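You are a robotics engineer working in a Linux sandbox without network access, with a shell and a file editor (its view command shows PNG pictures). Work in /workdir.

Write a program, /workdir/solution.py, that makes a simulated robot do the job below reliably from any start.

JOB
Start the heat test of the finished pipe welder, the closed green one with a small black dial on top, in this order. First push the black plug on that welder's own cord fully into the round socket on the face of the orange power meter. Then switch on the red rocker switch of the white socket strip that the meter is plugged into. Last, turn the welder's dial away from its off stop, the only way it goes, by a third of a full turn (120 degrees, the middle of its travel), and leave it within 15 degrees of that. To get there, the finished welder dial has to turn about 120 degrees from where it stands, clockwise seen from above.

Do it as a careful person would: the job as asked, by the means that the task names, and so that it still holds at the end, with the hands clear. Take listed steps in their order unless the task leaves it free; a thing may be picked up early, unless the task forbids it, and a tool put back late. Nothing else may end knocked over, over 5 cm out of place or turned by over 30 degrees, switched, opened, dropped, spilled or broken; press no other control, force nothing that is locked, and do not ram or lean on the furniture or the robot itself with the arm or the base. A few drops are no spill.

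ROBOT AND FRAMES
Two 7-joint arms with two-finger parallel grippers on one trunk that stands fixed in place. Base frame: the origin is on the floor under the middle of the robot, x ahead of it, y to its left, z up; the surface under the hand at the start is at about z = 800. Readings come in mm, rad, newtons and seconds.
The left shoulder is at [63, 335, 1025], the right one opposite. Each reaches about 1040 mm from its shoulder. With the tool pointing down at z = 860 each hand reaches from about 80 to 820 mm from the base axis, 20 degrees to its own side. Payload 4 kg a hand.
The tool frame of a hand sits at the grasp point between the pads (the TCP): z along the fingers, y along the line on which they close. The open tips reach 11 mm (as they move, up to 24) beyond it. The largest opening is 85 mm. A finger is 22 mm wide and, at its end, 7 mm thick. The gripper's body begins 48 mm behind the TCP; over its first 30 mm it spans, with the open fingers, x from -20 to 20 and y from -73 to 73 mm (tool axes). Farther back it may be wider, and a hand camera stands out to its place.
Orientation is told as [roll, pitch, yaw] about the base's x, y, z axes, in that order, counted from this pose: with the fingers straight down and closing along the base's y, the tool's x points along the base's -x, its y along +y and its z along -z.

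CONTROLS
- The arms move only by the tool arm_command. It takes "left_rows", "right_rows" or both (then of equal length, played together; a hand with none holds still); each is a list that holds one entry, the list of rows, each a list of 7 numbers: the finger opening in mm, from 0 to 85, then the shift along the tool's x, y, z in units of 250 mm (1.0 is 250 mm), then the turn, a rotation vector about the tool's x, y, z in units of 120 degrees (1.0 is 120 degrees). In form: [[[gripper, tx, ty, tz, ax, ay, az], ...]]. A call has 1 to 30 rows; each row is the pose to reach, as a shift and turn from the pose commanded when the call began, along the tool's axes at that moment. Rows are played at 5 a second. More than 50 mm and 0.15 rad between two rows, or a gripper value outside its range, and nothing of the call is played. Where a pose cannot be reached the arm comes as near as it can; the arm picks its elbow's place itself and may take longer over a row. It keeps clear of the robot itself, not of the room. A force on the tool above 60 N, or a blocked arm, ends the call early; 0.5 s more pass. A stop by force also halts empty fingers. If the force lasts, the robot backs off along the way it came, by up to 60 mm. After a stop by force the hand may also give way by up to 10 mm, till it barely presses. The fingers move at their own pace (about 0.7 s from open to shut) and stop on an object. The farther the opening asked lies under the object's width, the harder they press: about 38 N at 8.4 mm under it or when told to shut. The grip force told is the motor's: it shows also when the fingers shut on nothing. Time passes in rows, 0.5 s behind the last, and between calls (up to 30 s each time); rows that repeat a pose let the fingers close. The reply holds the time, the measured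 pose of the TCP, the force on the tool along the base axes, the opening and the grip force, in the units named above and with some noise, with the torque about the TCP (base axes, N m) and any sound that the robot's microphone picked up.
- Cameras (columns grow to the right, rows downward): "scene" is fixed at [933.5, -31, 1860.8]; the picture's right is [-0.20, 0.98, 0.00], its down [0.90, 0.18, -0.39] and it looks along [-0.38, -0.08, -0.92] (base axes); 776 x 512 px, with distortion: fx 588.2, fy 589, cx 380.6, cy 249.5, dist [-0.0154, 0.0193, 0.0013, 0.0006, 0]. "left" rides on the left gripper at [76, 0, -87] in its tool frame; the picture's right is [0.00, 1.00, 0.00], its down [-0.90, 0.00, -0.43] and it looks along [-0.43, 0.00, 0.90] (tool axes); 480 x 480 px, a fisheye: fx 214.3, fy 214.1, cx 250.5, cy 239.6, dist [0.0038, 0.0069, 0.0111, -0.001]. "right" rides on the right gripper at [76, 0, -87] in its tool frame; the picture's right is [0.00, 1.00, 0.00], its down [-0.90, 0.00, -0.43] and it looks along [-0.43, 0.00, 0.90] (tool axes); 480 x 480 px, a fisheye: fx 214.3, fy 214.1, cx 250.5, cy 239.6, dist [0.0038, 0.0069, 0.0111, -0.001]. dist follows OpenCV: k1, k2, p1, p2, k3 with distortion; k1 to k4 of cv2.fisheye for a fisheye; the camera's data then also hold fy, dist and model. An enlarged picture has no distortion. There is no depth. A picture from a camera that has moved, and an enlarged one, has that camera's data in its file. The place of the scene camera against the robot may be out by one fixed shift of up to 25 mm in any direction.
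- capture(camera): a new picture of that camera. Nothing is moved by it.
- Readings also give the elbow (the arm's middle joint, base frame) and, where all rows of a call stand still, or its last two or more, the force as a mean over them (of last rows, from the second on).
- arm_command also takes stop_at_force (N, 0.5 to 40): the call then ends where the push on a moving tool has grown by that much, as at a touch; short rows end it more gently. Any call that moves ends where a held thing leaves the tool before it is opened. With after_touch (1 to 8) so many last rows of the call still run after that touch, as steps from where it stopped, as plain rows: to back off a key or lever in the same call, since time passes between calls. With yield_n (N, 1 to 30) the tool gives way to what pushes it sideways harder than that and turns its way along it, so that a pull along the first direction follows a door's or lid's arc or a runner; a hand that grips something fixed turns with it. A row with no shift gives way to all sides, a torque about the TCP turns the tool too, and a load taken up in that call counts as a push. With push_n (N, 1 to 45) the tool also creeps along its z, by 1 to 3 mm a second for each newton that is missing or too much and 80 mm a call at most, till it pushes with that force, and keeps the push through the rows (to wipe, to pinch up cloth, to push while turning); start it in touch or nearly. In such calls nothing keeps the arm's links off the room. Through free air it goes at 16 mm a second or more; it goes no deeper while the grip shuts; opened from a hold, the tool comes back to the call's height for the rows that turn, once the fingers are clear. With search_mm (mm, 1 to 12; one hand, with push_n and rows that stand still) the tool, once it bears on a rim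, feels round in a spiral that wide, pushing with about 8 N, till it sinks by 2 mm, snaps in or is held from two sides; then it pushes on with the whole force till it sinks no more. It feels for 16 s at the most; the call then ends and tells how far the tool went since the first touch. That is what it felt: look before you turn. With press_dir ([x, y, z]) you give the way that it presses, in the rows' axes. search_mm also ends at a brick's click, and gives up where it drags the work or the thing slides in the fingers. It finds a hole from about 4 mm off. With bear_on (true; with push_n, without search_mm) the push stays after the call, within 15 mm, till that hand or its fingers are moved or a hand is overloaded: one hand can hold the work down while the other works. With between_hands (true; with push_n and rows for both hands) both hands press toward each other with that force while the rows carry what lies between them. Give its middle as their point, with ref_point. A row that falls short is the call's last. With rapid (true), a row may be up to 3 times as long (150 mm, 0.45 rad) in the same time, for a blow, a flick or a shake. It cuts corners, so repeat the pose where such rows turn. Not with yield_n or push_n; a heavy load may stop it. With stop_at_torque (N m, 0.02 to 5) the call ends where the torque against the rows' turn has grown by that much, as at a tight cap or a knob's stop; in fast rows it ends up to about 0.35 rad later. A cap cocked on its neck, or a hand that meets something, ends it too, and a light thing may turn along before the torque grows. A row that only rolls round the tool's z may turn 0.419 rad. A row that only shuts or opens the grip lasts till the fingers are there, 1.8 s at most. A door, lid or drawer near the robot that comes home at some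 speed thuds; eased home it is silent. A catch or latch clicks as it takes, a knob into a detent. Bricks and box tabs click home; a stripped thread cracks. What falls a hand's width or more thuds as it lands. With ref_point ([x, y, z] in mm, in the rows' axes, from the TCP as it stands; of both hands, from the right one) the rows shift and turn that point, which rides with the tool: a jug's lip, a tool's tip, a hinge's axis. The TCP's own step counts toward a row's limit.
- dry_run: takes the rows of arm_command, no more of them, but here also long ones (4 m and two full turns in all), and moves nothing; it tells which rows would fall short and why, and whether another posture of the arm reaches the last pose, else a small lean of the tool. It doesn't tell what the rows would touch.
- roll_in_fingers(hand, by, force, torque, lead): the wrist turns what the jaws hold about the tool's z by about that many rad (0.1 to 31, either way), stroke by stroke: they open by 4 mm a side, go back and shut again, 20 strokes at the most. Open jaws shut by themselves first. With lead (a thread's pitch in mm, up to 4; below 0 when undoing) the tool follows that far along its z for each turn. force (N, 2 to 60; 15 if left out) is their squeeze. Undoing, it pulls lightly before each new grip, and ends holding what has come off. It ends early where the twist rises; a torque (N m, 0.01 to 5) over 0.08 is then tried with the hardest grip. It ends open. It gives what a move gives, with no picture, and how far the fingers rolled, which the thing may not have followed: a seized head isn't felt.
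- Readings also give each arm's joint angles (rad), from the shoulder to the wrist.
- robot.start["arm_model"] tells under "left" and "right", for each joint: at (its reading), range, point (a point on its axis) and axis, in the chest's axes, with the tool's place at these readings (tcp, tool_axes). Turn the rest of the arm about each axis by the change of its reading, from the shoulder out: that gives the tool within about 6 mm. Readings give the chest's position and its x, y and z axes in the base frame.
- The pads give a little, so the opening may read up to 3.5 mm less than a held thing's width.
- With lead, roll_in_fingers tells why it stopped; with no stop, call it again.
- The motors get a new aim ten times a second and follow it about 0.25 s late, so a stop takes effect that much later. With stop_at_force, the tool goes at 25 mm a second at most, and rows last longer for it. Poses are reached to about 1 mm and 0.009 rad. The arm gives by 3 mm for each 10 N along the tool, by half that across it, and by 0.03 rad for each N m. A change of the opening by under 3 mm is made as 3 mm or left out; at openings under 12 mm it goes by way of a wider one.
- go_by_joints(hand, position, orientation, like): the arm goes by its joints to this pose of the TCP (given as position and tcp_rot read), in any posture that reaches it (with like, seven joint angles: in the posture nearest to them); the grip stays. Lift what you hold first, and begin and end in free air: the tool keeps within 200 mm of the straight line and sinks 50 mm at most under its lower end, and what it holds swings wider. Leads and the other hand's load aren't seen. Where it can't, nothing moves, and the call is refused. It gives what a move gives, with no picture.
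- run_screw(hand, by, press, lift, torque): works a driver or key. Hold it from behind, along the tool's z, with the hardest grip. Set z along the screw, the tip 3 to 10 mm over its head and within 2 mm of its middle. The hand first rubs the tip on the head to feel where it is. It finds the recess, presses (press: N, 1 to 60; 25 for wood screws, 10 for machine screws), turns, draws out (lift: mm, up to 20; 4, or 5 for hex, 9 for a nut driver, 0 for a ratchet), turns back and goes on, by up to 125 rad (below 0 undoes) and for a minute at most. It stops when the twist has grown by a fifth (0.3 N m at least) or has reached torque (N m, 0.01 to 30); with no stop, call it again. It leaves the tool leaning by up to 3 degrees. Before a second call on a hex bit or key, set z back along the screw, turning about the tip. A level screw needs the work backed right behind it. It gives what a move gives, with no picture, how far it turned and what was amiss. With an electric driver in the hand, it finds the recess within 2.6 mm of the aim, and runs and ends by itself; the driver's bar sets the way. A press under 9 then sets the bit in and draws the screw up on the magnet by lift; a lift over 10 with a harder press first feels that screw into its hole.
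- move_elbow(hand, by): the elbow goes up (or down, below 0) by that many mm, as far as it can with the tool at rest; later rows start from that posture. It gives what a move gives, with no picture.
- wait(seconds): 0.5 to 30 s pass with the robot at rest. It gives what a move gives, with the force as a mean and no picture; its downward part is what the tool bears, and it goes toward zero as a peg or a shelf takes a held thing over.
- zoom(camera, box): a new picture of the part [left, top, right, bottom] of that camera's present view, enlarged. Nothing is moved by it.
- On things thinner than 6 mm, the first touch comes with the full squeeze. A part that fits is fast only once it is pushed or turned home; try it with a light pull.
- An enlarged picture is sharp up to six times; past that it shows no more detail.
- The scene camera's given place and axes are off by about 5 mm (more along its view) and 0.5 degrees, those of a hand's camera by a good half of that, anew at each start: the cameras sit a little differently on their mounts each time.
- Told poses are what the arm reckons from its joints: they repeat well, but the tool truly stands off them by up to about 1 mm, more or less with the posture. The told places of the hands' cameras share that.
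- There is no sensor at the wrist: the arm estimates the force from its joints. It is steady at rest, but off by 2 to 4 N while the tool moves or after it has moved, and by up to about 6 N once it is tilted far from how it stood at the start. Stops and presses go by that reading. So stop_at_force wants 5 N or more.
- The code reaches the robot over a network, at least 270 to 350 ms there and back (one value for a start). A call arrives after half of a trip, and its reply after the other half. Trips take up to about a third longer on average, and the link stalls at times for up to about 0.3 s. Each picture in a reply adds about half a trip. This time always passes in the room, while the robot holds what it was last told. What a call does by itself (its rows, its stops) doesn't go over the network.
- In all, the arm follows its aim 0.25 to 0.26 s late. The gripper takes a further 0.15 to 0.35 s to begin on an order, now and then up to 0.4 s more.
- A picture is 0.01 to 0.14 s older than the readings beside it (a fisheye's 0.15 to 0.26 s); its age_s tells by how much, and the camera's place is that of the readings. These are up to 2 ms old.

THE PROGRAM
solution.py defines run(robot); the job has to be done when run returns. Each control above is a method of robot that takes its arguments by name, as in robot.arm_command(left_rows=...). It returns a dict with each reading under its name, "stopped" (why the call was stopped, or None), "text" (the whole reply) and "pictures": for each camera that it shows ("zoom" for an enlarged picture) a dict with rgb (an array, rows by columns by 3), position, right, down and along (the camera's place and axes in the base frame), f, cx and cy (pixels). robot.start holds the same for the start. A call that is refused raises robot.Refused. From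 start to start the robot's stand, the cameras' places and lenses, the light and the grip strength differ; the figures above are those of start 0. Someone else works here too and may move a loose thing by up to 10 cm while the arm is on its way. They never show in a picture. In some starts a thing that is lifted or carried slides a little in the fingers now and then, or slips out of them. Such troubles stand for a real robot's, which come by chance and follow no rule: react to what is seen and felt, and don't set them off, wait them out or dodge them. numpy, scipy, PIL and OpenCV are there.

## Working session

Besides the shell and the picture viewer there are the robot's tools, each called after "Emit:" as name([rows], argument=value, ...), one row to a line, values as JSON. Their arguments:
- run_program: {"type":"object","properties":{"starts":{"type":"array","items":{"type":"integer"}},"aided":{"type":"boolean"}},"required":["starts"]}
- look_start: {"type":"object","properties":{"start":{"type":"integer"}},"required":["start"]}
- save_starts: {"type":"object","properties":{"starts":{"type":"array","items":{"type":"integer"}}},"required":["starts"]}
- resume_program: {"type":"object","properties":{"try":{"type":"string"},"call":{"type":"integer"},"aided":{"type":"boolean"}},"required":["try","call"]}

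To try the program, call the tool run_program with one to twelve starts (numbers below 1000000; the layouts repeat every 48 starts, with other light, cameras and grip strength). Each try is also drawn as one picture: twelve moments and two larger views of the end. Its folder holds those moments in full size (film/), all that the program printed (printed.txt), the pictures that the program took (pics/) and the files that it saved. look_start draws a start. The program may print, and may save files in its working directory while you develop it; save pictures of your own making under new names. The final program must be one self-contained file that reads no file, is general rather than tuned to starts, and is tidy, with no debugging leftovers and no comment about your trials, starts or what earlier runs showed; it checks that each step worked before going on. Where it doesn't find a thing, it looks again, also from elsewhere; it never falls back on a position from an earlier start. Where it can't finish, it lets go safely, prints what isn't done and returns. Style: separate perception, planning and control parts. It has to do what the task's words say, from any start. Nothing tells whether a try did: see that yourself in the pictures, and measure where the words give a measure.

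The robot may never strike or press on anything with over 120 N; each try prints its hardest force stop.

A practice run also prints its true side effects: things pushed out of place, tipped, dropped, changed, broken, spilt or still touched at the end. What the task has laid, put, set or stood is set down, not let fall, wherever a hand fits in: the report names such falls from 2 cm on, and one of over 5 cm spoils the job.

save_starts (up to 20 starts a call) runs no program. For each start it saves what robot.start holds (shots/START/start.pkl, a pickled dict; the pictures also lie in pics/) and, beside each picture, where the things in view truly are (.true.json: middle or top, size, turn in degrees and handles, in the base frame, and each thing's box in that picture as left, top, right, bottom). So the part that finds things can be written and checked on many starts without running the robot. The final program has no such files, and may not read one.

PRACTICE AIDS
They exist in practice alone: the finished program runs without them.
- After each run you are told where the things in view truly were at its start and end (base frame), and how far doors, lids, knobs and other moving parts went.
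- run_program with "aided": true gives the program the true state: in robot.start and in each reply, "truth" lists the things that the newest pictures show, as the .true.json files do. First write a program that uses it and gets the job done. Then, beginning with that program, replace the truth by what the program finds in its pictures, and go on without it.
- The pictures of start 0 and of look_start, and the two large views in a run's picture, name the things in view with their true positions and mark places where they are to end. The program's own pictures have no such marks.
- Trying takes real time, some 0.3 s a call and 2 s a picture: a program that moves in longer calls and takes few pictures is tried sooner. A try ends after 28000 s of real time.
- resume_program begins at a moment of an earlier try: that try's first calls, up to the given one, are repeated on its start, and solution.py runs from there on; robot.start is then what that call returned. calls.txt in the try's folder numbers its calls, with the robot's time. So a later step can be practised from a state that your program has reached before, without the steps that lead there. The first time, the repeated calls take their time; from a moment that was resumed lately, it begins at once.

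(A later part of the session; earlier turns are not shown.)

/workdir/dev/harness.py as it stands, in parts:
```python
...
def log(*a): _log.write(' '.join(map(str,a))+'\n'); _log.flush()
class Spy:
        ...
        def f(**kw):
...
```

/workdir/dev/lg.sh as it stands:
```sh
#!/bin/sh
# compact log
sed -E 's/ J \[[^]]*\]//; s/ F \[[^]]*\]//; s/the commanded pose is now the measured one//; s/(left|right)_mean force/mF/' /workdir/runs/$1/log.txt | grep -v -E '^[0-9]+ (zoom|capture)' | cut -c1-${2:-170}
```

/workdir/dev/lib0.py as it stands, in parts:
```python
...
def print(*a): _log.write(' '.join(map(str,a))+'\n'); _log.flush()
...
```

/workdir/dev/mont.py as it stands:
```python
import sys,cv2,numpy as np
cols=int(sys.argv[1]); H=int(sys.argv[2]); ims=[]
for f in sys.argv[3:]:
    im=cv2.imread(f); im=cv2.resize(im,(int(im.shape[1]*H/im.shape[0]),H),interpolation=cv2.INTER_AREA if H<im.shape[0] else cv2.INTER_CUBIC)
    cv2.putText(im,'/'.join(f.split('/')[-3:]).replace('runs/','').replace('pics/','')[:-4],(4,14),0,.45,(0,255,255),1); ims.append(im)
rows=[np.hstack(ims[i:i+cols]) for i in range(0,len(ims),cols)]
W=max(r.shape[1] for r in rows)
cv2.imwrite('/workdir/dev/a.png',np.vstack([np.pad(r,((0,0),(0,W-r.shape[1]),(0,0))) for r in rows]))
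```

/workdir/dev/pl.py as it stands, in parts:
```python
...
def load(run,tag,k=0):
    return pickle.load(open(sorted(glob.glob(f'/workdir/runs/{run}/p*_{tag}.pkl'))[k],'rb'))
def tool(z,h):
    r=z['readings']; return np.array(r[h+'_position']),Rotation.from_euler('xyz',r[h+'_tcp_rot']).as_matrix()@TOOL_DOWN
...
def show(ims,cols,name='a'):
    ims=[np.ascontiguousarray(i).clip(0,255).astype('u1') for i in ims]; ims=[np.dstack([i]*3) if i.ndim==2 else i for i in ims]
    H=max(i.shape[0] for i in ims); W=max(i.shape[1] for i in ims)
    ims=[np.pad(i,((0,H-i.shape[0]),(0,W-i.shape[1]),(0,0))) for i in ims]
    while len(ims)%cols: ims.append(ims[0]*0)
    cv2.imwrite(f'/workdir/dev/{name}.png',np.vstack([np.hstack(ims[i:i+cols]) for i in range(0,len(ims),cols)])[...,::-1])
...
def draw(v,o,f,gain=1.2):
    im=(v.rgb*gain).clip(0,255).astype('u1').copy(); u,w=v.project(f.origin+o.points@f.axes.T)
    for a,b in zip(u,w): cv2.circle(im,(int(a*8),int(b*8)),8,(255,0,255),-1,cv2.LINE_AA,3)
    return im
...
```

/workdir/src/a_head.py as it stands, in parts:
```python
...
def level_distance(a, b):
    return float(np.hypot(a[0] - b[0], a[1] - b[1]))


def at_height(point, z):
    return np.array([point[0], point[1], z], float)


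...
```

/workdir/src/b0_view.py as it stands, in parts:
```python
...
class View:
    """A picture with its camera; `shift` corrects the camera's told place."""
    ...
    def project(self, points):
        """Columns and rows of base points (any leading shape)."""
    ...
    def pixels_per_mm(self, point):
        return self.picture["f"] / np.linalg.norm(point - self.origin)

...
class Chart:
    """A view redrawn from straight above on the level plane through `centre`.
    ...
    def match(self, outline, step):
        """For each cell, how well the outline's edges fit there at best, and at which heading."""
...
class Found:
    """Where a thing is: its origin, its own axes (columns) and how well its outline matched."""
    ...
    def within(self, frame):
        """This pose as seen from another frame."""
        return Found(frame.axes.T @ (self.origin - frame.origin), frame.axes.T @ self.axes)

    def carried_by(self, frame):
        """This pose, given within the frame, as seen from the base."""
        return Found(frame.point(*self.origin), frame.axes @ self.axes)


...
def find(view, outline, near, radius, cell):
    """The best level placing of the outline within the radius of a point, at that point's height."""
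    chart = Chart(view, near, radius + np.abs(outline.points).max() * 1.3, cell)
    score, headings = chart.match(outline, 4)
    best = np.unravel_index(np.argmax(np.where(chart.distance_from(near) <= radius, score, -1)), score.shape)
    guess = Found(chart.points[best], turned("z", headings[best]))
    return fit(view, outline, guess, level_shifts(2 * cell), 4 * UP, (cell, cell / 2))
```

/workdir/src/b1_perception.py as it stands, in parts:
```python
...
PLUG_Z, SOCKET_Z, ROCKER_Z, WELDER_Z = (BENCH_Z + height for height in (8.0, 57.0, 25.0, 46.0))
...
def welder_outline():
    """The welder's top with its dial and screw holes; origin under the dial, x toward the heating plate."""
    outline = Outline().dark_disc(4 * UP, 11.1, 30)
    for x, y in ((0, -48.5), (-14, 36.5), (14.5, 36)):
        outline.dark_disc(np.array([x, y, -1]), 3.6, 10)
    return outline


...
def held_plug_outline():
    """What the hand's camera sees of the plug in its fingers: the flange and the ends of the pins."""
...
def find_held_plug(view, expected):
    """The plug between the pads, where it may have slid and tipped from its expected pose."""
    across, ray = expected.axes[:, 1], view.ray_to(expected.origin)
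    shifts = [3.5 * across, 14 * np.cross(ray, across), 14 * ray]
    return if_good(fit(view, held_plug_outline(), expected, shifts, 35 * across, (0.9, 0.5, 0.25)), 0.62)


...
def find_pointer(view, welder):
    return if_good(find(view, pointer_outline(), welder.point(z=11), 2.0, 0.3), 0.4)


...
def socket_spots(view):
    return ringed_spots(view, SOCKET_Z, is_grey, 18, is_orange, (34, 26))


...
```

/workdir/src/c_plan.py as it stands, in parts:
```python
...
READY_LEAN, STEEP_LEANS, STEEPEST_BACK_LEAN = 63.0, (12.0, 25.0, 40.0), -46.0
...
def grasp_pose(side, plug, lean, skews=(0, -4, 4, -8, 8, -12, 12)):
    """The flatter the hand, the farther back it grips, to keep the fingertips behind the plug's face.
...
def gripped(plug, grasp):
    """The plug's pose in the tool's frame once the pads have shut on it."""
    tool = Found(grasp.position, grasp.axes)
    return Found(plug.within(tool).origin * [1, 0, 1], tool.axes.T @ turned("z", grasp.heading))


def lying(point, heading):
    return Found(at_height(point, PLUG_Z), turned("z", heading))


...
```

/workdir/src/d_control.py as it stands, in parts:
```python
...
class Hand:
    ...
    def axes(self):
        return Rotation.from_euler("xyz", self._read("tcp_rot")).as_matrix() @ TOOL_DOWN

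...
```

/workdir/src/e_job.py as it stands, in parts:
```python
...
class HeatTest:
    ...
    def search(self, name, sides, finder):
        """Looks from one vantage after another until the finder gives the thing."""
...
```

View /workdir/runs/022_start24/film.png

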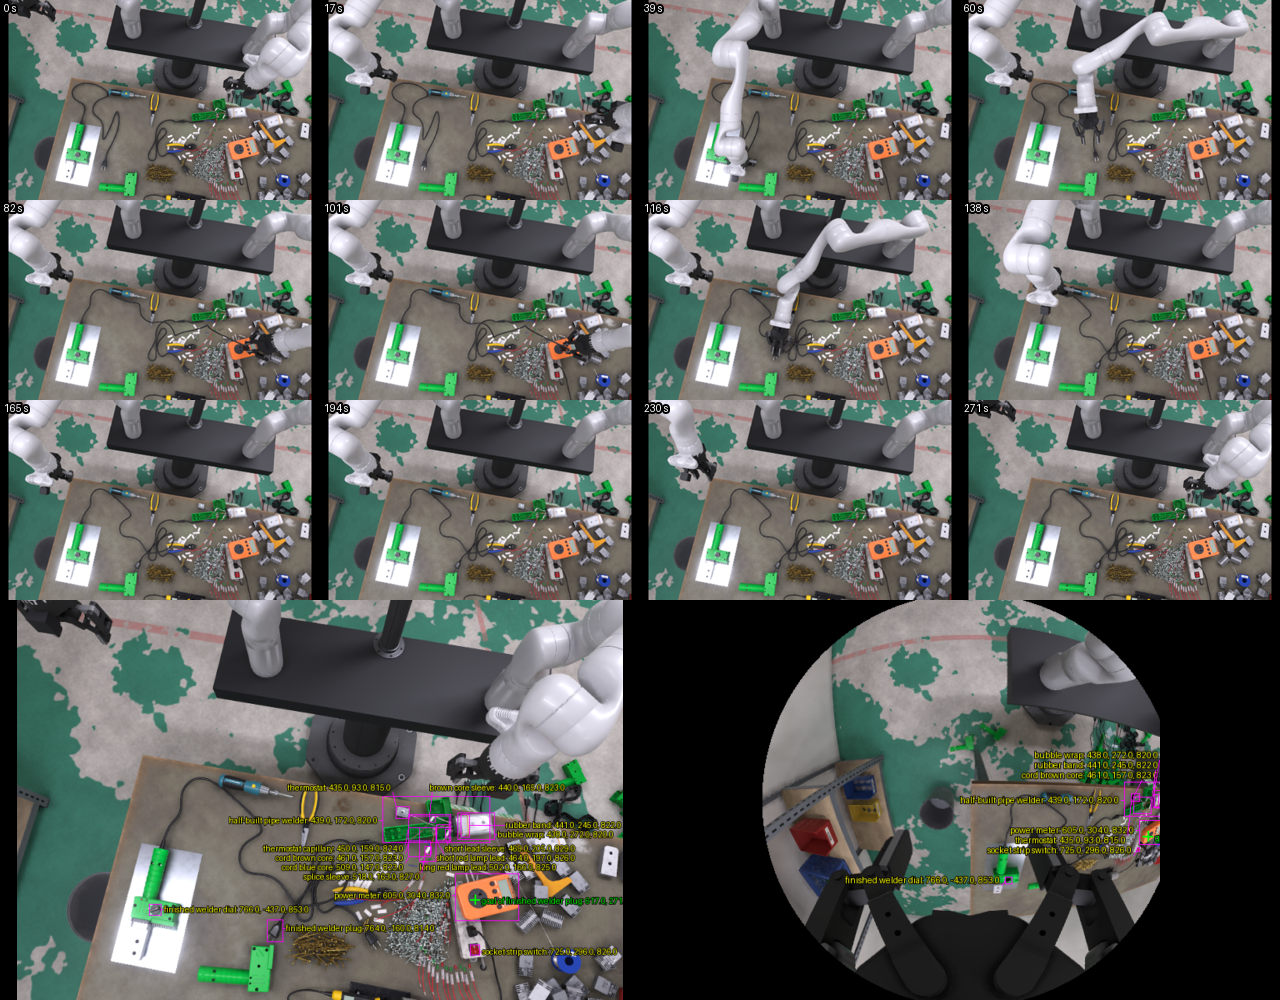

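```bash
cd /workdir; ls runs/022_start24/p06*.png runs/022_start24/p03*.png; python dev/mont.py 4 320 runs/022_start24/p039*.png runs/022_start24/p041*.png runs/022_start24/p043*.png runs/022_start24/p061*.png runs/022_start24/p070*.png runs/022_start24/p071*.png runs/022_start24/p090*.png runs/022_start24/p091*.png; dev/lg.sh 022_start20 150 | sed -n '1,30p;58,112p'; dev/lg.sh 022_start25 100 | sed -n '1,36p'
```

```text
runs/022_start24/p030_left_.png
runs/022_start24/p032_left_.png
runs/022_start24/p037_left_.png
runs/022_start24/p039_left_.png
runs/022_start24/p061_left_.png
runs/022_start24/p063_left_.png
runs/022_start24/p064_left_.png
runs/022_start24/p067_right_.png
runs/022_start24/p068_right_.png
runs/022_start24/p069_right_.png
1 right 21 t 4.9 [462.1, -435.2, 1101.3] w 85.1   
2 right 7 t 7.2 [480.5, -500.3, 1080.8] w 85.1   
3 left 21 t 12.2 [506.2, 286.5, 1156.6] w 85.1   
4 left 7 t 14.4 [530.1, 320.4, 1160.0] w 85.1   
6 left 8 t 17.6 [479.0, 500.5, 1080.5] w 85.1   
7 right 8 t 20.1 [530.6, -319.3, 1160.0] w 85.1   
   find_socket None
   find_socket [510.  345.9 857. ] h -65.7 score 0.65 
11 right 8 t 25.1 [479.6, -501.0, 1078.9] w 85.1   
12 left 8 t 27.6 [530.2, 319.5, 1159.7] w 85.1   
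   find_rocker [624.4 343.4 825. ] h 17.3 score 0.76 
>> search_plug
15 left 8 t 31.5 [480.3, 500.8, 1080.4] w 85.1   
16 right 8 t 34.0 [529.2, -320.1, 1160.7] w 85.1   
   find_welder None
   find_welder None
   find_welder None
21 right 8 t 40.7 [481.0, -500.4, 1079.0] w 85.1   
22 left 8 t 43.1 [529.9, 319.2, 1159.2] w 85.1   
   find_welder None
   find_welder None
26 left 8 t 48.8 [479.5, 500.5, 1080.2] w 85.1   
27 right 13 t 52.3 [598.0, -79.8, 1121.0] w 85.1   
   find_pointer [ 668.  -387.2  857. ] h 129.7 score 0.78 
   find_welder [ 666.8 -384.7  846. ] h 0.1 score 0.55 
30 right 9 t 57.3 [528.9, -320.4, 1160.5] w 85.1   
   find_plug [ 701.6 -263.7  808. ] h -0.1 score 0.77 
>> is_other_plug
<< is_other_plug False
   ready_place [ 677.6 -183.7  808. ] h 5.0 score 0.00 
51 left 4 t 97.8 [644.1, -188.5, 821.1] w 50.4 {'stop_at_force': 10}  PLUG rel [-1.9 -1.  25.2] tilt 90 pitch 27
52 left 1 t 99.4 [643.7, -188.6, 821.5] w 23.9  ['mF: [-0.94, -1.09, 1.03]'] PLUG rel [-1.7  0.1 26.4] tilt 90 pitch 27
<< grasp True
>> bring_plug
53 left 30 t 106.2 [671.8, 197.3, 1020.8] w 23.9   PLUG rel [-1.2  0.8 25.7] tilt 52 pitch 27
54 left 15 t 110.1 [504.1, 358.3, 952.0] w 23.9   PLUG rel [-1.3  0.8 25.4] tilt 1 pitch 28
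   find_socket [508.8 339.8 857. ] h -66.4 score 0.89 
<< bring_plug True
>> line_up
56 left 2 t 113.1 [502.1, 357.1, 923.2] w 23.9 {'stop_at_force': 12}  PLUG rel [-2.   0.5 25.9] tilt 1 pitch 28
   refind_socket [508.6 340.5 856.8] h -66.8 score 0.88 
   find_held_plug [506.8 346.6 887.6] h 113.7 score 0.76 tilt 0.3
58 left 1 t 115.4 [503.4, 350.5, 913.3] w 23.9 {'stop_at_force': 12}  PLUG rel [-1.1  0.7 25.7] tilt 0 pitch 27
   refind_socket [508.6 340.8 856.7] h -65.3 score 0.72 
   find_held_plug [507.  342.6 879.7] h -71.1 score 0.70 tilt 1.4
<< pin_tips [-1.9 -0.7  7. ]
60 left 1 t 117.5 [505.1, 348.6, 911.6] w 23.9 {'stop_at_force': 12}  PLUG rel [-1.8  0.3 26. ] tilt 2 pitch 28
   refind_socket [508.4 340.3 856.6] h -66.8 score 0.73 
   find_held_plug [508.4 341.5 879.9] h -63.2 score 0.64 tilt 13.5
<< pin_tips [2.6 0.7 7.7]
62 left 3 t 119.9 [509.5, 340.6, 910.4] w 23.9 {'stop_at_force': 12}  PLUG rel [-1.6 -0.2 25.3] tilt 15 pitch 27
   refind_socket None
   find_held_plug [510.3 339.  873.7] h 114.5 score 0.92 tilt 14.9
<< line_up False
>> line_up
64 left 1 t 122.3 [506.4, 344.5, 921.2] w 23.9 {'stop_at_force': 12}  PLUG rel [-1.4 -0.2 26.1] tilt 15 pitch 27
   refind_socket [509.1 340.1 856.6] h -67.2 score 0.59 
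   find_held_plug [507.2 342.8 883.7] h 112.5 score 0.84 tilt 15.8
66 left 3 t 124.7 [504.5, 350.7, 912.2] w 23.9 {'stop_at_force': 12}  PLUG rel [-0.8  0.5 25.7] tilt 1 pitch 29
   refind_socket [508.5 340.4 856.7] h -66.9 score 0.76 
   find_held_plug [508.1 342.5 880.3] h -66.7 score 0.68 tilt 14.6
<< pin_tips [1.9 0.5 8.1]
68 left 3 t 127.2 [508.5, 342.0, 911.5] w 23.9 {'stop_at_force': 12}  PLUG rel [-1.7  0.5 25.7] tilt 14 pitch 28
   refind_socket [508.5 340.4 856.6] h -66.3 score 0.53 
   find_held_plug [509.4 338.6 873.4] h 113.5 score 0.88 tilt 13.5
<< pin_tips [-1.7  0.1  1.3]
70 left 2 t 129.6 [502.8, 350.5, 913.2] w 23.9 {'stop_at_force': 12}  PLUG rel [-1.1  0.2 25.5] tilt 1 pitch 28
   refind_socket [508.5 340.7 856.9] h -65.5 score 0.71 
   find_held_plug [506.5 342.8 879.5] h -88.3 score 0.75 tilt 0.7
<< pin_tips [-2.6 -1.1  6.6]
72 left 1 t 131.7 [505.8, 349.0, 912.0] w 23.9 {'stop_at_force': 12}  PLUG rel [-1.1  0.2 25.1] tilt 1 pitch 28
   refind_socket [508.4 340.5 856.7] h -66.4 score 0.76 
   find_held_plug [508.7 341.6 880.3] h -65.8 score 0.69 tilt 13.5
<< pin_tips [2.8 0.8 8. ]
74 left 2 t 134.0 [508.8, 341.4, 908.1] w 23.9 {'stop_at_force': 12}  PLUG rel [-1.3  0.2 26.1] tilt 15 pitch 28
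<< line_up True
>> push_in
75 left 10 t 142.7 [510.0, 340.7, 897.9] w 23.9 {'push_n': 14, 'search_mm': 3} ['mF: [0.79, 0.26, 9.01]', 'the left tool went since the first touch: [
<< pin_tips [ 0.1  0.  -7.5]
76 left 15 t 146.5 [509.8, 341.0, 896.3] w 23.9 {'push_n': 45} ['mF: [-10.84, 0.22, 38.47]'] PLUG rel [-0.6 -0.  25.1] tilt 16 pitch 29
77 left 15 t 150.3 [509.8, 340.9, 896.0] w 23.9 {'push_n': 45} ['mF: [-13.69, 0.11, 44.41]'] PLUG rel [-0.6  0.1 24.8] tilt 16 pitch 29
<< pin_tips [ 0.7  0.2 -9.4]
<< push_in False
>> line_up
78 left 2 t 152.1 [509.4, 340.7, 896.0] w 23.9 {'stop_at_force': 12}  PLUG rel [-1.5 -0.1 25. ] tilt 16 pitch 29
1 right 21 t 4.9 [475.0, -452.4, 1086.5] w 85.2   
2 right 7 t 7.1 [479.7, -500.4, 1079.9] w 85.2   
3 left 21 t 12.2 [509.5, 277.8, 1142.4] w 85.2   
4 left 7 t 14.4 [529.5, 320.1, 1159.8] w 85.2   
   find_socket [508.5 290.4 857. ] h -66.6 score 0.87 
   find_rocker [624.7 297.4 825. ] h 17.0 score 0.56 
>> search_plug
9 left 8 t 20.5 [480.7, 500.4, 1079.8] w 85.2   
10 right 8 t 23.0 [530.3, -319.6, 1160.0] w 85.2   
   find_welder None
   find_welder None
   find_welder None
15 right 8 t 29.9 [478.9, -500.5, 1079.5] w 85.2   
16 left 8 t 32.5 [529.5, 320.2, 1160.7] w 85.2   
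   find_welder None
   find_welder None
   find_pointer None
   find_welder None
21 left 8 t 40.1 [479.5, 499.8, 1080.0] w 85.2   
22 right 13 t 43.7 [600.4, -79.7, 1121.3] w 85.2   
   find_pointer None
   find_welder None
   find_welder None
   find_welder None
27 right 13 t 51.9 [481.8, -500.7, 1078.5] w 85.2   
28 left 13 t 55.5 [599.8, 80.1, 1120.5] w 85.2   
   find_welder None
   find_welder None
   find_welder None
33 left 13 t 63.6 [480.7, 500.7, 1078.6] w 85.2   
34 right 5 t 65.5 [480.1, -480.4, 1120.2] w 85.2   
   find_pointer [ 670.2 -434.3  857. ] h 116.8 score 0.88 
   find_welder [ 667.8 -434.2  846. ] h -1.0 score 0.51 
37 right 7 t 70.0 [528.7, -319.1, 1159.3] w 85.2   
   find_plug [ 703.9 -312.5  808. ] h 0.2 score 0.79 
>> is_other_plug
```

View /workdir/dev/a.png

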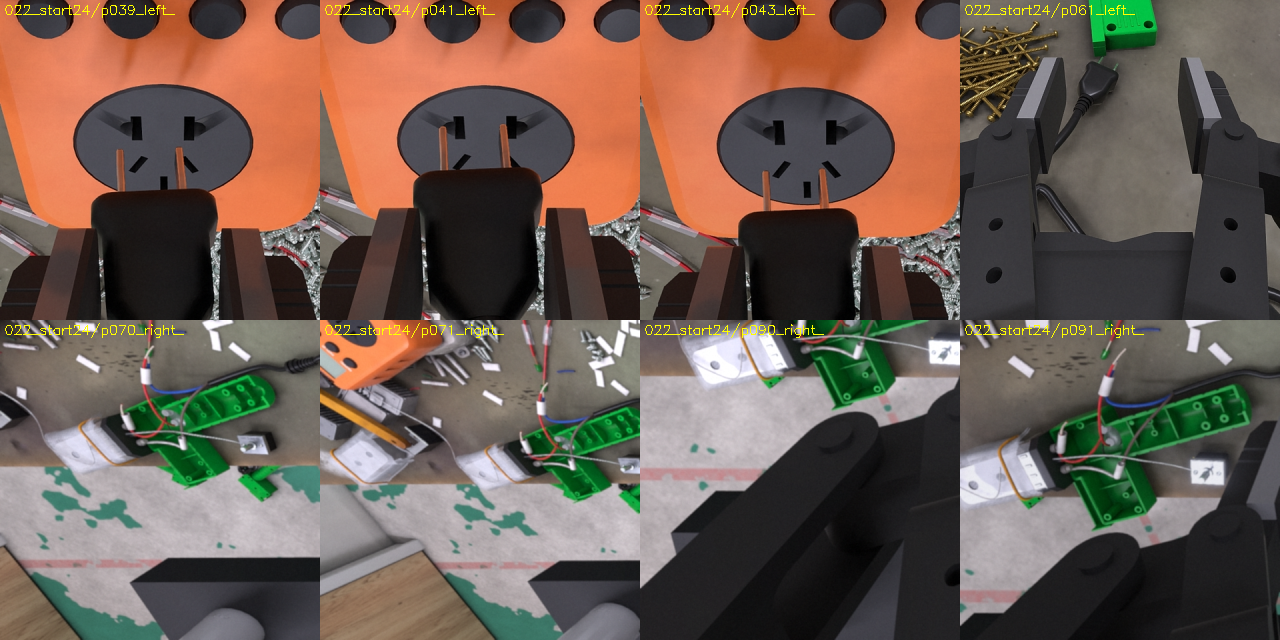

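```bash
cd /workdir; cat > dev/ds.py <<'E'
exec(open('/workdir/dev/pl.py').read())
def items(run):
    """(picture dict, name, list of following log lines, mount error) for each picture of a run"""
    L=open(f'/workdir/runs/{run}/log.txt').read().split('\n'); out=[]; me_={'left':(np.zeros(3),0),'right':(np.zeros(3),0)}; stage=''
    for i,l in enumerate(L):
        if l.startswith('>> '): stage=l[3:]
        m=re.match(r'\d+ (zoom|capture) (p\d+_(left|right|scene)_\S*)',l)
        if not m or m[3]=='scene': continue
        fol=[]
        for k in L[i+1:]:
            if not k.startswith('   '): break
            fol.append(k.strip())
        z=pickle.load(open(f'/workdir/runs/{run}/{m[2]}.pkl','rb')); h=m[3]; p,R=tool(z,h)
        if fol and fol[0].startswith('find_fingers ['):
            o=np.array(re.search(r'\[(.*)\]',fol[0])[1].split(),float); sc=float(fol[0].split('score')[1])
            if sc>me_[h][1]: me_[h]=(R.T@(p-o),sc)
        out.append(dict(run=run,name=m[2],z=z,fol=fol,me=me_[h][0],h=h,kind=m[1],stage=stage,frame=Found(p,R),view=lambda z=z,s=R@me_[h][0]:View(z,s),truth=z['truth']))
    return out
def runs(*pats): return [os.path.basename(r) for p in pats for r in sorted(glob.glob(f'/workdir/runs/{p}'))]
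def has(it,fn): return any(f.startswith(fn+' ') for f in it['fol'])
E
cat > dev/t_held3.py <<'E'
exec(open('/workdir/dev/ds.py').read())
from multiprocessing import Pool
its=[it for r in runs('019*','02*') for it in items(r) if has(it,'find_held_plug')]
print(len(its)); print(its[0]['truth']['finished welder plug'])
def nominal():
    p=lying(np.array([650,-200,0]),10); return gripped(p,grasp_pose('left',p,READY_LEAN,skews=(0,)))
if_good=lambda f,l:f
def one(k):
    it=its[k]; v=it['view'](); f=find_held_plug(v,nominal().carried_by(it['frame'])); t=it['truth']['finished welder plug']
    w=f.within(it['frame'])
    return f"{k} {it['run']} {it['name']} me {it['me']} w {it['z']['readings']['left_grip_width']} sc {f.score:.2f} tilt {np.degrees(np.arccos(-f.axes[2,0])):.1f} true {t['tilt']} rel {w.origin} truerel {it['frame'].axes.T@(np.array(t['centre'])-it['frame'].origin)} z {it['frame'].origin[2]:.0f}"
with Pool(8) as P: print('\n'.join(P.map(one,range(len(its)))))
E
nproc; time OMP_NUM_THREADS=1 python dev/t_held3.py; grep -n "mount_error" src/d_control.py
```

```text
2
64
{'name': 'finished welder plug', 'centre': [507.0, 297.0, 901.0], 'size': [16.0, 24.0, 56.0], 'yaw': -67.0, 'tilt': 5, 'foot_top_z': [873.0, 930.0]}
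0 019_start13 p073_left_ me [ 4.  -0.3 -3.4] w 24.1 sc 0.77 tilt 5.3 true 5 rel [ 6.5  0.4 35.2] truerel [-1.3  0.3 24.7] z 922
1 019_start13 p075_left_ me [ 4.  -0.3 -3.4] w 24.1 sc 0.78 tilt 1.5 true 1 rel [ 7.7  0.1 33.9] truerel [-1.4 -0.8 25. ] z 911
2 020_start14 p039_left_ me [ 4.1 -2.5 -3.4] w 24.1 sc 0.86 tilt 2.6 true 3 rel [ 6.1  1.  35.7] truerel [-3.2 -0.2 25.3] z 923
3 020_start14 p041_left_ me [ 4.1 -2.5 -3.4] w 24.1 sc 0.83 tilt 0.7 true 1 rel [ 7.2  1.5 33.2] truerel [-3.2  1.1 25.6] z 912
4 020_start14 p043_left_ me [ 4.1 -2.5 -3.4] w 24.1 sc 0.75 tilt 9.6 true 1 rel [ 6.9  1.3 31.9] truerel [-2.4  0.8 25.6] z 910
5 020_start14 p045_left_ me [ 4.1 -2.5 -3.4] w 24.1 sc 0.89 tilt 10.3 true 11 rel [ 6.9  0.9 34.5] truerel [-2.7  0.5 25. ] z 910
6 020_start14 p047_left_ me [ 4.1 -2.5 -3.4] w 24.1 sc 0.83 tilt 0.9 true 0 rel [ 7.2  1.  34.1] truerel [-3.3  0.5 25.4] z 911
7 020_start15 p039_left_ me [2.  0.7 0.3] w 24.0 sc 0.87 tilt 0.1 true 0 rel [ 5.7 -0.9 34.7] truerel [-1.9 -0.1 23.8] z 921
8 020_start15 p041_left_ me [2.  0.7 0.3] w 24.0 sc 0.71 tilt 4.1 true 1 rel [ 7.  -0.7 33.8] truerel [-1.   0.1 23.2] z 911
9 020_start16 p039_left_ me [-0.1  0.3  3.7] w 24.1 sc 0.85 tilt 3.4 true 3 rel [ 6.1  0.4 35.9] truerel [-2.2 -0.1 25.7] z 923
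10 020_start16 p041_left_ me [-0.1  0.3  3.7] w 24.1 sc 0.79 tilt 0.5 true 0 rel [ 7.7 -0.1 34.1] truerel [-1.5 -0.9 25.5] z 911
11 020_start16 p043_left_ me [-0.1  0.3  3.7] w 24.1 sc 0.78 tilt 11.8 true 0 rel [ 7.1  0.6 31.9] truerel [-1.3  0.1 24.8] z 911
12 020_start16 p045_left_ me [-0.1  0.3  3.7] w 24.1 sc 0.90 tilt 11.3 true 11 rel [ 6.5  0.2 36. ] truerel [-1.8 -1.  25.6] z 911
13 020_start16 p047_left_ me [-0.1  0.3  3.7] w 24.1 sc 0.83 tilt 1.6 true 0 rel [ 7.7  0.7 34.1] truerel [-1.   0.1 24.9] z 912
14 020_start17 p039_left_ me [-1.5  2.4  2.8] w 24.1 sc 0.85 tilt 0.5 true 1 rel [ 7.   0.2 35. ] truerel [-1.3 -0.3 26. ] z 923
15 020_start17 p041_left_ me [-1.5  2.4  2.8] w 24.1 sc 0.79 tilt 0.8 true 0 rel [ 7.3  0.2 34. ] truerel [-1.7 -0.7 25. ] z 912
16 020_start17 p043_left_ me [-1.5  2.4  2.8] w 24.1 sc 0.74 tilt 14.5 true 1 rel [ 7.2  0.2 30.8] truerel [-0.9  0.1 24.9] z 912
17 020_start17 p045_left_ me [-1.5  2.4  2.8] w 24.1 sc 0.94 tilt 15.1 true 15 rel [ 6.7  0.5 35.1] truerel [-1.7  0.3 24.8] z 910
18 020_start17 p047_left_ me [-1.5  2.4  2.8] w 24.1 sc 0.84 tilt 16.1 true 15 rel [ 6.8  0.7 34.9] truerel [-1.3  0.1 25.2] z 920
19 020_start17 p049_left_ me [-1.5  2.4  2.8] w 24.1 sc 0.76 tilt 1.9 true 1 rel [ 7.6  0.6 33.7] truerel [-1.1 -0.1 24.7] z 913
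20 021_start12 p039_left_ me [ 0.9  0.3 -5.4] w 24.1 sc 0.74 tilt 7.7 true 6 rel [ 8.2  0.5 35.4] truerel [-1.4  0.3 24.8] z 921
21 021_start12 p041_left_ me [ 0.9  0.3 -5.4] w 24.1 sc 0.81 tilt 3.0 true 2 rel [ 9.3  0.6 32.3] truerel [-0.9 -0.  24.2] z 911
22 021_start13 p061_left_ me [ 3.4 -0.2 -3.3] w 24.1 sc 0.75 tilt 7.3 true 7 rel [ 8.1 -0.  35.5] truerel [-0.3 -0.  25.7] z 923
23 021_start13 p063_left_ me [ 3.4 -0.2 -3.3] w 24.1 sc 0.79 tilt 1.4 true 1 rel [ 8.8 -0.  33.2] truerel [-0.5 -0.3 25. ] z 911
24 021_start18 p039_left_ me [ 4.4 -2.4 -3.4] w 24.0 sc 0.76 tilt 7.2 true 7 rel [ 7.9 -0.1 35.5] truerel [-1.8  0.1 25.3] z 923
25 021_start18 p041_left_ me [ 4.4 -2.4 -3.4] w 24.0 sc 0.81 tilt 2.1 true 1 rel [ 8.9 -0.2 34.5] truerel [-1.3 -0.3 25.8] z 912
26 022_start19 p039_left_ me [-1.7  0.4 -1.4] w 23.9 sc 0.85 tilt 1.1 true 1 rel [ 4.9  0.  35.9] truerel [-2.9  0.6 25.2] z 922
27 022_start19 p041_left_ me [-1.7  0.4 -1.4] w 23.9 sc 0.74 tilt 1.9 true 1 rel [ 5.9  0.1 33.9] truerel [-2.   0.1 25.2] z 912
28 022_start20 p057_left_ me [-0.  -3.3 -0.7] w 23.9 sc 0.76 tilt 0.3 true 1 rel [ 5.8  0.1 36.9] truerel [-2.   0.5 25.9] z 923
29 022_start20 p059_left_ me [-0.  -3.3 -0.7] w 23.9 sc 0.70 tilt 1.3 true 0 rel [ 7.7  0.3 33.8] truerel [-1.1  0.7 25.7] z 913
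30 022_start20 p061_left_ me [-0.  -3.3 -0.7] w 23.9 sc 0.65 tilt 14.0 true 2 rel [ 6.7 -0.2 32.1] truerel [-1.8  0.3 26. ] z 912
31 022_start20 p063_left_ me [-0.  -3.3 -0.7] w 23.9 sc 0.92 tilt 14.9 true 15 rel [ 6.2  0.3 36.2] truerel [-2.   0.7 25.4] z 910
32 022_start20 p065_left_ me [-0.  -3.3 -0.7] w 23.9 sc 0.84 tilt 15.8 true 15 rel [ 6.3  0.  36.9] truerel [-1.4 -0.2 26.1] z 921
33 022_start20 p067_left_ me [-0.  -3.3 -0.7] w 23.9 sc 0.68 tilt 14.6 true 1 rel [ 7.2  0.1 32.3] truerel [-0.8  0.5 25.7] z 912
34 022_start20 p069_left_ me [-0.  -3.3 -0.7] w 23.9 sc 0.88 tilt 13.5 true 14 rel [ 5.7 -0.4 37.8] truerel [-1.1 -0.4 26.5] z 912
35 022_start20 p071_left_ me [-0.  -3.3 -0.7] w 23.9 sc 0.75 tilt 0.7 true 1 rel [ 7.8  0.5 33.9] truerel [-1.1  0.2 25.5] z 913
36 022_start20 p073_left_ me [-0.  -3.3 -0.7] w 23.9 sc 0.69 tilt 13.5 true 1 rel [ 7.  -0.3 31.9] truerel [-1.1  0.2 25.1] z 912
37 022_start20 p079_left_ me [-0.  -3.3 -0.7] w 23.9 sc 0.34 tilt 15.9 true 16 rel [ 7.9 -0.  28.7] truerel [-1.5 -0.1 25. ] z 896
38 022_start20 p081_left_ me [-0.  -3.3 -0.7] w 23.9 sc 0.67 tilt 9.2 true 8 rel [ 3.3  0.2 38.2] truerel [-2.5  0.1 25.8] z 922
39 022_start20 p083_left_ me [-0.  -3.3 -0.7] w 23.9 sc 0.74 tilt 5.9 true 7 rel [ 4.1  0.3 36.4] truerel [-2.3  0.3 25.4] z 920
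40 022_start20 p085_left_ me [-0.  -3.3 -0.7] w 23.9 sc 0.70 tilt 0.6 true 1 rel [ 5.   0.6 34.9] truerel [-1.7  0.8 24.8] z 914
41 022_start21 p039_left_ me [-0.8  2.4  2.3] w 24.0 sc 0.58 tilt 19.1 true 8 rel [ 7.2  0.7 34.9] truerel [-3.7 -0.  22.4] z 921
42 022_start21 p041_left_ me [-0.8  2.4  2.3] w 24.0 sc 0.77 tilt 2.0 true 1 rel [ 7.9  1.4 30.9] truerel [-2.8  0.4 22.4] z 909
43 022_start21 p043_left_ me [-0.8  2.4  2.3] w 24.0 sc 0.78 tilt 0.6 true 1 rel [ 7.4  1.  31.5] truerel [-3.   0.5 23. ] z 908
44 022_start22 p039_left_ me [ 2.1 -1.3 -3.6] w 24.1 sc 0.78 tilt 0.8 true 1 rel [ 5.7  1.  35.8] truerel [-3.9  0.1 25.6] z 923
45 022_start22 p041_left_ me [ 2.1 -1.3 -3.6] w 24.1 sc 0.74 tilt 0.5 true 1 rel [ 7.   1.  33.5] truerel [-3.2 -0.1 25.8] z 911
46 022_start22 p043_left_ me [ 2.1 -1.3 -3.6] w 24.1 sc 0.69 tilt 14.2 true 0 rel [ 6.5  1.  31.8] truerel [-3.5  0.2 26.1] z 910
47 022_start22 p045_left_ me [ 2.1 -1.3 -3.6] w 24.1 sc 0.87 tilt 14.2 true 14 rel [ 6.2  0.9 35.7] truerel [-3.4 -0.6 25.4] z 911
48 022_start22 p047_left_ me [ 2.1 -1.3 -3.6] w 24.1 sc 0.71 tilt 11.7 true 1 rel [ 6.7  1.2 32.1] truerel [-3.   0.5 25.8] z 912
49 022_start23 p040_left_ me [ 1.9  1.2 -2.9] w 23.9 sc 0.77 tilt 14.6 true 13 rel [ 9.8 -0.  33.1] truerel [-0.2 -0.6 24.4] z 923
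50 022_start23 p042_left_ me [ 1.9  1.2 -2.9] w 23.9 sc 0.79 tilt 0.3 true 2 rel [11.6 -0.1 31.7] truerel [ 0.8 -0.6 24.4] z 911
51 022_start24 p039_left_ me [ 0.1  3.4 -7.3] w 24.3 sc 0.52 tilt 1.7 true 5 rel [ 6.6 -2.  37.5] truerel [-0.8 -0.1 26. ] z 923
52 022_start24 p041_left_ me [ 0.1  3.4 -7.3] w 24.3 sc 0.62 tilt 1.4 true 4 rel [ 7.9 -2.  35.7] truerel [-0.8 -0.6 26.2] z 923
53 022_start24 p043_left_ me [ 0.1  3.4 -7.3] w 24.3 sc 0.59 tilt 0.9 true 4 rel [ 8.2 -2.  34.6] truerel [-0.5 -0.3 26.4] z 922
54 022_start24 p045_left_ me [ 0.1  3.4 -7.3] w 24.3 sc 0.55 tilt 0.5 true 4 rel [ 7.6 -1.8 36.4] truerel [-1.  -0.2 26.3] z 923
55 022_start24 p047_left_ me [ 0.1  3.4 -7.3] w 24.3 sc 0.62 tilt 1.2 true 4 rel [ 7.6 -2.  36.6] truerel [-0.9 -0.8 26. ] z 923
56 022_start24 p049_left_ me [ 0.1  3.4 -7.3] w 24.3 sc 0.61 tilt 0.7 true 4 rel [ 8.4 -1.8 34.7] truerel [-0.9 -0.2 26.1] z 923
57 022_start24 p051_left_ me [ 0.1  3.4 -7.3] w 24.3 sc 0.53 tilt 2.6 true 4 rel [ 6.7 -2.1 38.8] truerel [-0.8 -0.1 26.1] z 923
58 022_start24 p053_left_ me [ 0.1  3.4 -7.3] w 24.3 sc 0.58 tilt 0.8 true 4 rel [ 7.9 -1.8 36. ] truerel [-0.9 -0.8 26.5] z 922
59 022_start24 p055_left_ me [ 0.1  3.4 -7.3] w 24.3 sc 0.60 tilt 0.6 true 4 rel [ 7.7 -2.1 36.7] truerel [-0.8 -0.4 25.8] z 923
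60 022_start25 p064_left_ me [0.1 1.6 1.4] w 24.0 sc 0.81 tilt 0.4 true 1 rel [ 6.5  0.5 35.1] truerel [-1.4  0.  25.2] z 923
61 022_start25 p066_left_ me [0.1 1.6 1.4] w 24.0 sc 0.77 tilt 0.3 true 1 rel [ 7.5  1.2 33.4] truerel [-1.3  0.2 25.2] z 912
62 022_start26 p039_left_ me [0.8 0.2 0.5] w 23.9 sc 0.89 tilt 0.1 true 1 rel [ 6.   0.1 35.7] truerel [-2.   0.4 25. ] z 922
63 022_start26 p041_left_ me [0.8 0.2 0.5] w 23.9 sc 0.76 tilt 1.5 true 1 rel [ 6.2  0.2 34.8] truerel [-2.5  0.3 25.5] z 912
34:        self.mount_error, self.mount_score = np.zeros(3), 0.0
139:        return View(picture, self.axes @ self.mount_error)
156:            self.mount_error, self.mount_score = self.frame.within(fingers).origin, fingers.score
real	0m15.446s
user	0m27.171s
sys	0m0.973s
```

```bash
cd /workdir; cat > dev/t_held4.py <<'E'
exec(open('/workdir/dev/ds.py').read())
its=[it for r in runs('019*','02*') for it in items(r) if has(it,'find_held_plug')]
def nominal():
    p=lying(np.array([650,-200,0]),10); return gripped(p,grasp_pose('left',p,READY_LEAN,skews=(0,)))
if_good=lambda f,l:f
ims=[]
for k in map(int,sys.argv[1:]):
    it=its[k]; v=it['view'](); f=find_held_plug(v,nominal().carried_by(it['frame']))
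    im=draw(v,held_plug_outline(),f,1.5); u,w=v.project(f.origin); s=v.pixels_per_mm(f.origin)
    ims.append(cv2.resize(cv2.getRectSubPix(im,(int(50*s),int(60*s)),(float(u),float(w))),(400,480)))
    print(im.shape,s)
show(ims,3)
E
python dev/t_held4.py 9 10 11 12 41 52
```

```text
(480, 480, 3) 7.386527304522278
(480, 480, 3) 6.886563321610392
(480, 480, 3) 6.809379362844182
(480, 480, 3) 6.6368905863088425
(480, 480, 3) 7.361891664840846
(480, 480, 3) 7.581303127175544
```

View /workdir/dev/a.png

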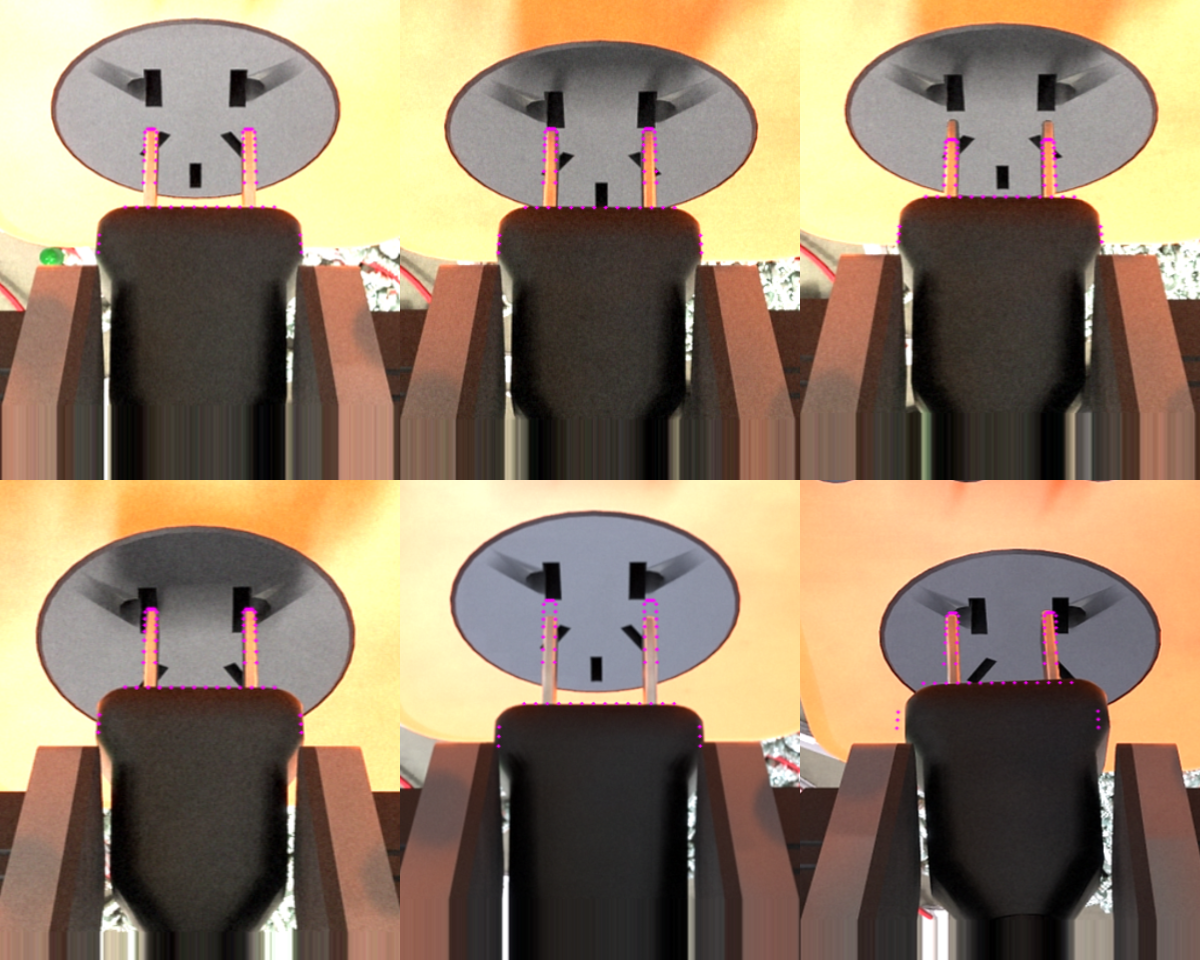

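```bash
cd /workdir; cat > dev/t_held5.py <<'E'
exec(open('/workdir/dev/ds.py').read())
its=[it for r in runs('019*','02*') for it in items(r)]
def nominal():
    p=lying(np.array([650,-200,0]),10); return gripped(p,grasp_pose('left',p,READY_LEAN,skews=(0,)))
if_good=lambda f,l:f
H=[i for i,it in enumerate(its) if has(it,'find_held_plug')]
ims=[]
for k in (5,12,17,31,47,34):
    it=its[H[k]]; v=it['view'](); f=find_held_plug(v,nominal().carried_by(it['frame']))
    res=0.1; xs=np.arange(20,-45,-res); ys=np.arange(-20,20,res)
    P=f.origin+xs[:,None,None]*f.axes[:,0]-ys[None,:,None]*f.axes[:,1]
    u,w=v.project(P); im=cv2.remap(v.rgb,u.astype('f4'),w.astype('f4'),cv2.INTER_CUBIC).clip(0,255)
    im=255*(im/255)**0.6
    im[::50,::4]=(0,255,255); im[::4,::50]=(0,255,255); im[200,::2]=(255,0,255)
    ims.append(im)
show(ims,3)
ims=[its[H[k]-1]['z']['rgb'] for k in (0,9,28,41,49,51)]
show([cv2.resize(i,(360,360)) for i in ims],3,'b')
E
python dev/t_held5.py
```

```text
(no output)
```

View /workdir/dev/a.png

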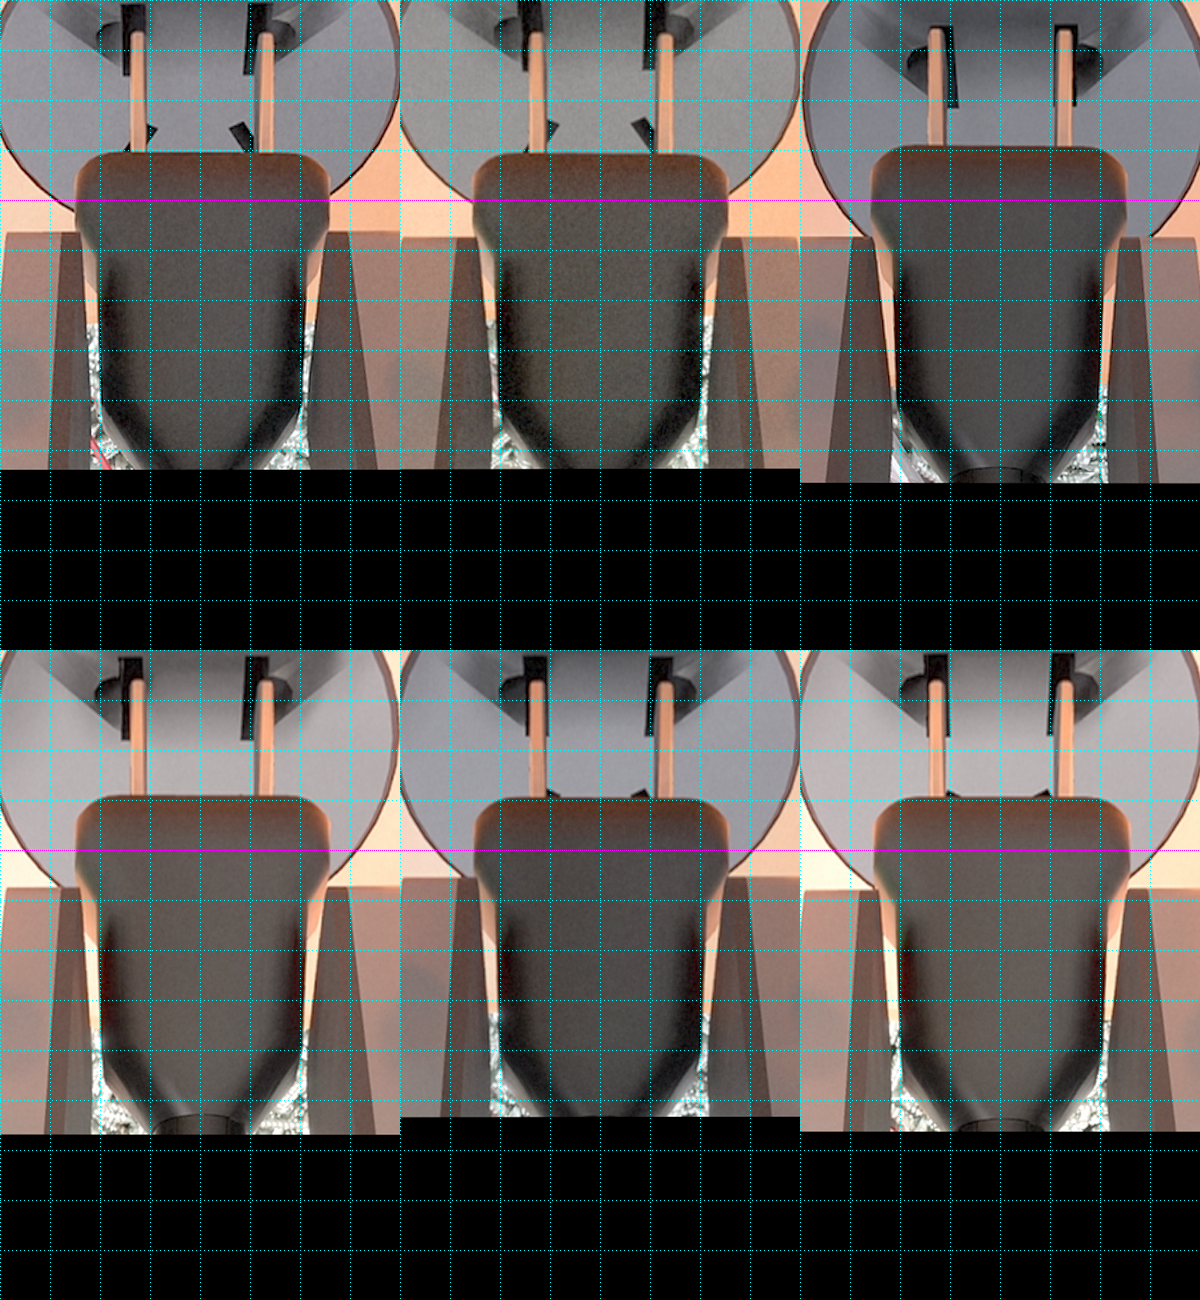

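```bash
cd /workdir; cat > dev/t_weld.py <<'E'
exec(open('/workdir/dev/ds.py').read())
if_good=lambda f,l:f
ims=[]
for r in runs('02*'):
    its=items(r); t=[it['truth'] for it in its if 'finished welder dial' in it['truth']][0]
    d=at_height(t['finished welder dial']['centre'],WELDER_Z); m=at_height(np.array(t['power meter']['centre'])+[5,-15,0],SOCKET_Z)
    it=its[0]; print(r,'socket spots',[int(level_distance(s,m)) for s in socket_spots(it['view']())],end=' ')
    if r=='022_start20': ims.append(cv2.resize(Chart(it['view'](),m,80,0.5).rgb,(320,320)))
    for it in its:
        if not has(it,'find_welder'): continue
        v=it['view'](); u,w=v.project(d)
        if abs(u-240)>60 or abs(w-240)>60: continue
        f=find(v,welder_outline(),d,25,0.8); p=find_pointer(v,f)
        print(f"[{it['h'][0]} {np.linalg.norm(v.origin-d):.0f} s{f.score:.2f} h{f.heading:.0f} e{level_distance(f.origin,d):.0f} p{p.score:.2f}]",end=' ')
        if f.score<0.45 or p.score<0.4: ims.append(cv2.resize(draw(v,welder_outline(),f,1),(320,320)))
    print()
show(ims[:8],4)
E
python dev/t_weld.py
```

```text
020_start12 socket spots [5, 54, 184] [r 447 s0.73 h-1 e5 p0.83] 
020_start14 socket spots [7, 52] [r 411 s0.63 h-0 e4 p0.74] [r 210 s0.69 h-0 e1 p0.80] [r 211 s0.70 h-1 e1 p0.77] 
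020_start15 socket spots [5, 53] [r 202 s0.70 h0 e1 p0.83] [r 203 s0.70 h0 e1 p0.78] 
020_start16 socket spots [5, 52] [r 438 s0.76 h-1 e6 p0.88] [r 209 s0.76 h0 e2 p0.81] [r 210 s0.76 h0 e2 p0.79] 
020_start17 socket spots [5, 54] [r 209 s0.71 h-0 e1 p0.87] [r 209 s0.73 h-0 e1 p0.82] 
020_start18 socket spots [9, 53, 183] 
021_start12 socket spots [5, 54, 186] [r 447 s0.74 h-1 e6 p0.83] [r 214 s0.67 h-0 e1 p0.77] [r 214 s0.69 h-1 e1 p0.75] 
021_start13 socket spots [5, 55, 180] [r 206 s0.72 h-0 e0 p0.92] [r 206 s0.75 h-0 e1 p0.90] 
021_start18 socket spots [7, 54, 183] [r 208 s0.73 h0 e1 p0.77] [r 209 s0.73 h0 e1 p0.74] 
022_start19 socket spots [7, 53, 423] [r 207 s0.71 h0 e1 p0.80] [r 206 s0.74 h-0 e0 p0.78] 
022_start20 socket spots [] [r 486 s0.55 h0 e2 p0.78] [r 210 s0.75 h-0 e0 p0.83] [r 211 s0.76 h-2 e2 p0.76] 
022_start21 socket spots [5, 57, 182] [r 422 s0.69 h-0 e5 p0.72] [r 213 s0.69 h-0 e0 p0.73] [r 212 s0.73 h-1 e1 p0.68] 
022_start22 socket spots [9, 51, 179] [r 208 s0.74 h0 e1 p0.88] [r 209 s0.75 h-1 e1 p0.81] 
022_start23 socket spots [1, 57] [r 209 s0.68 h0 e1 p0.75] [r 209 s0.70 h-0 e0 p0.69] 
022_start24 socket spots [5, 55, 184] 
022_start25 socket spots [5, 55] [r 519 s0.56 h0 e4 p0.38] [l 639 s0.66 h0 e2 p0.31] [r 408 s0.51 h-1 e3 p0.88] [r 204 s0.72 h0 e1 p0.84] [r 205 s0.73 h-0 e1 p0.76] 
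022_start26 socket spots [5, 53] [r 205 s0.70 h0 e0 p0.82] [r 206 s0.72 h-1 e1 p0.78] 
```

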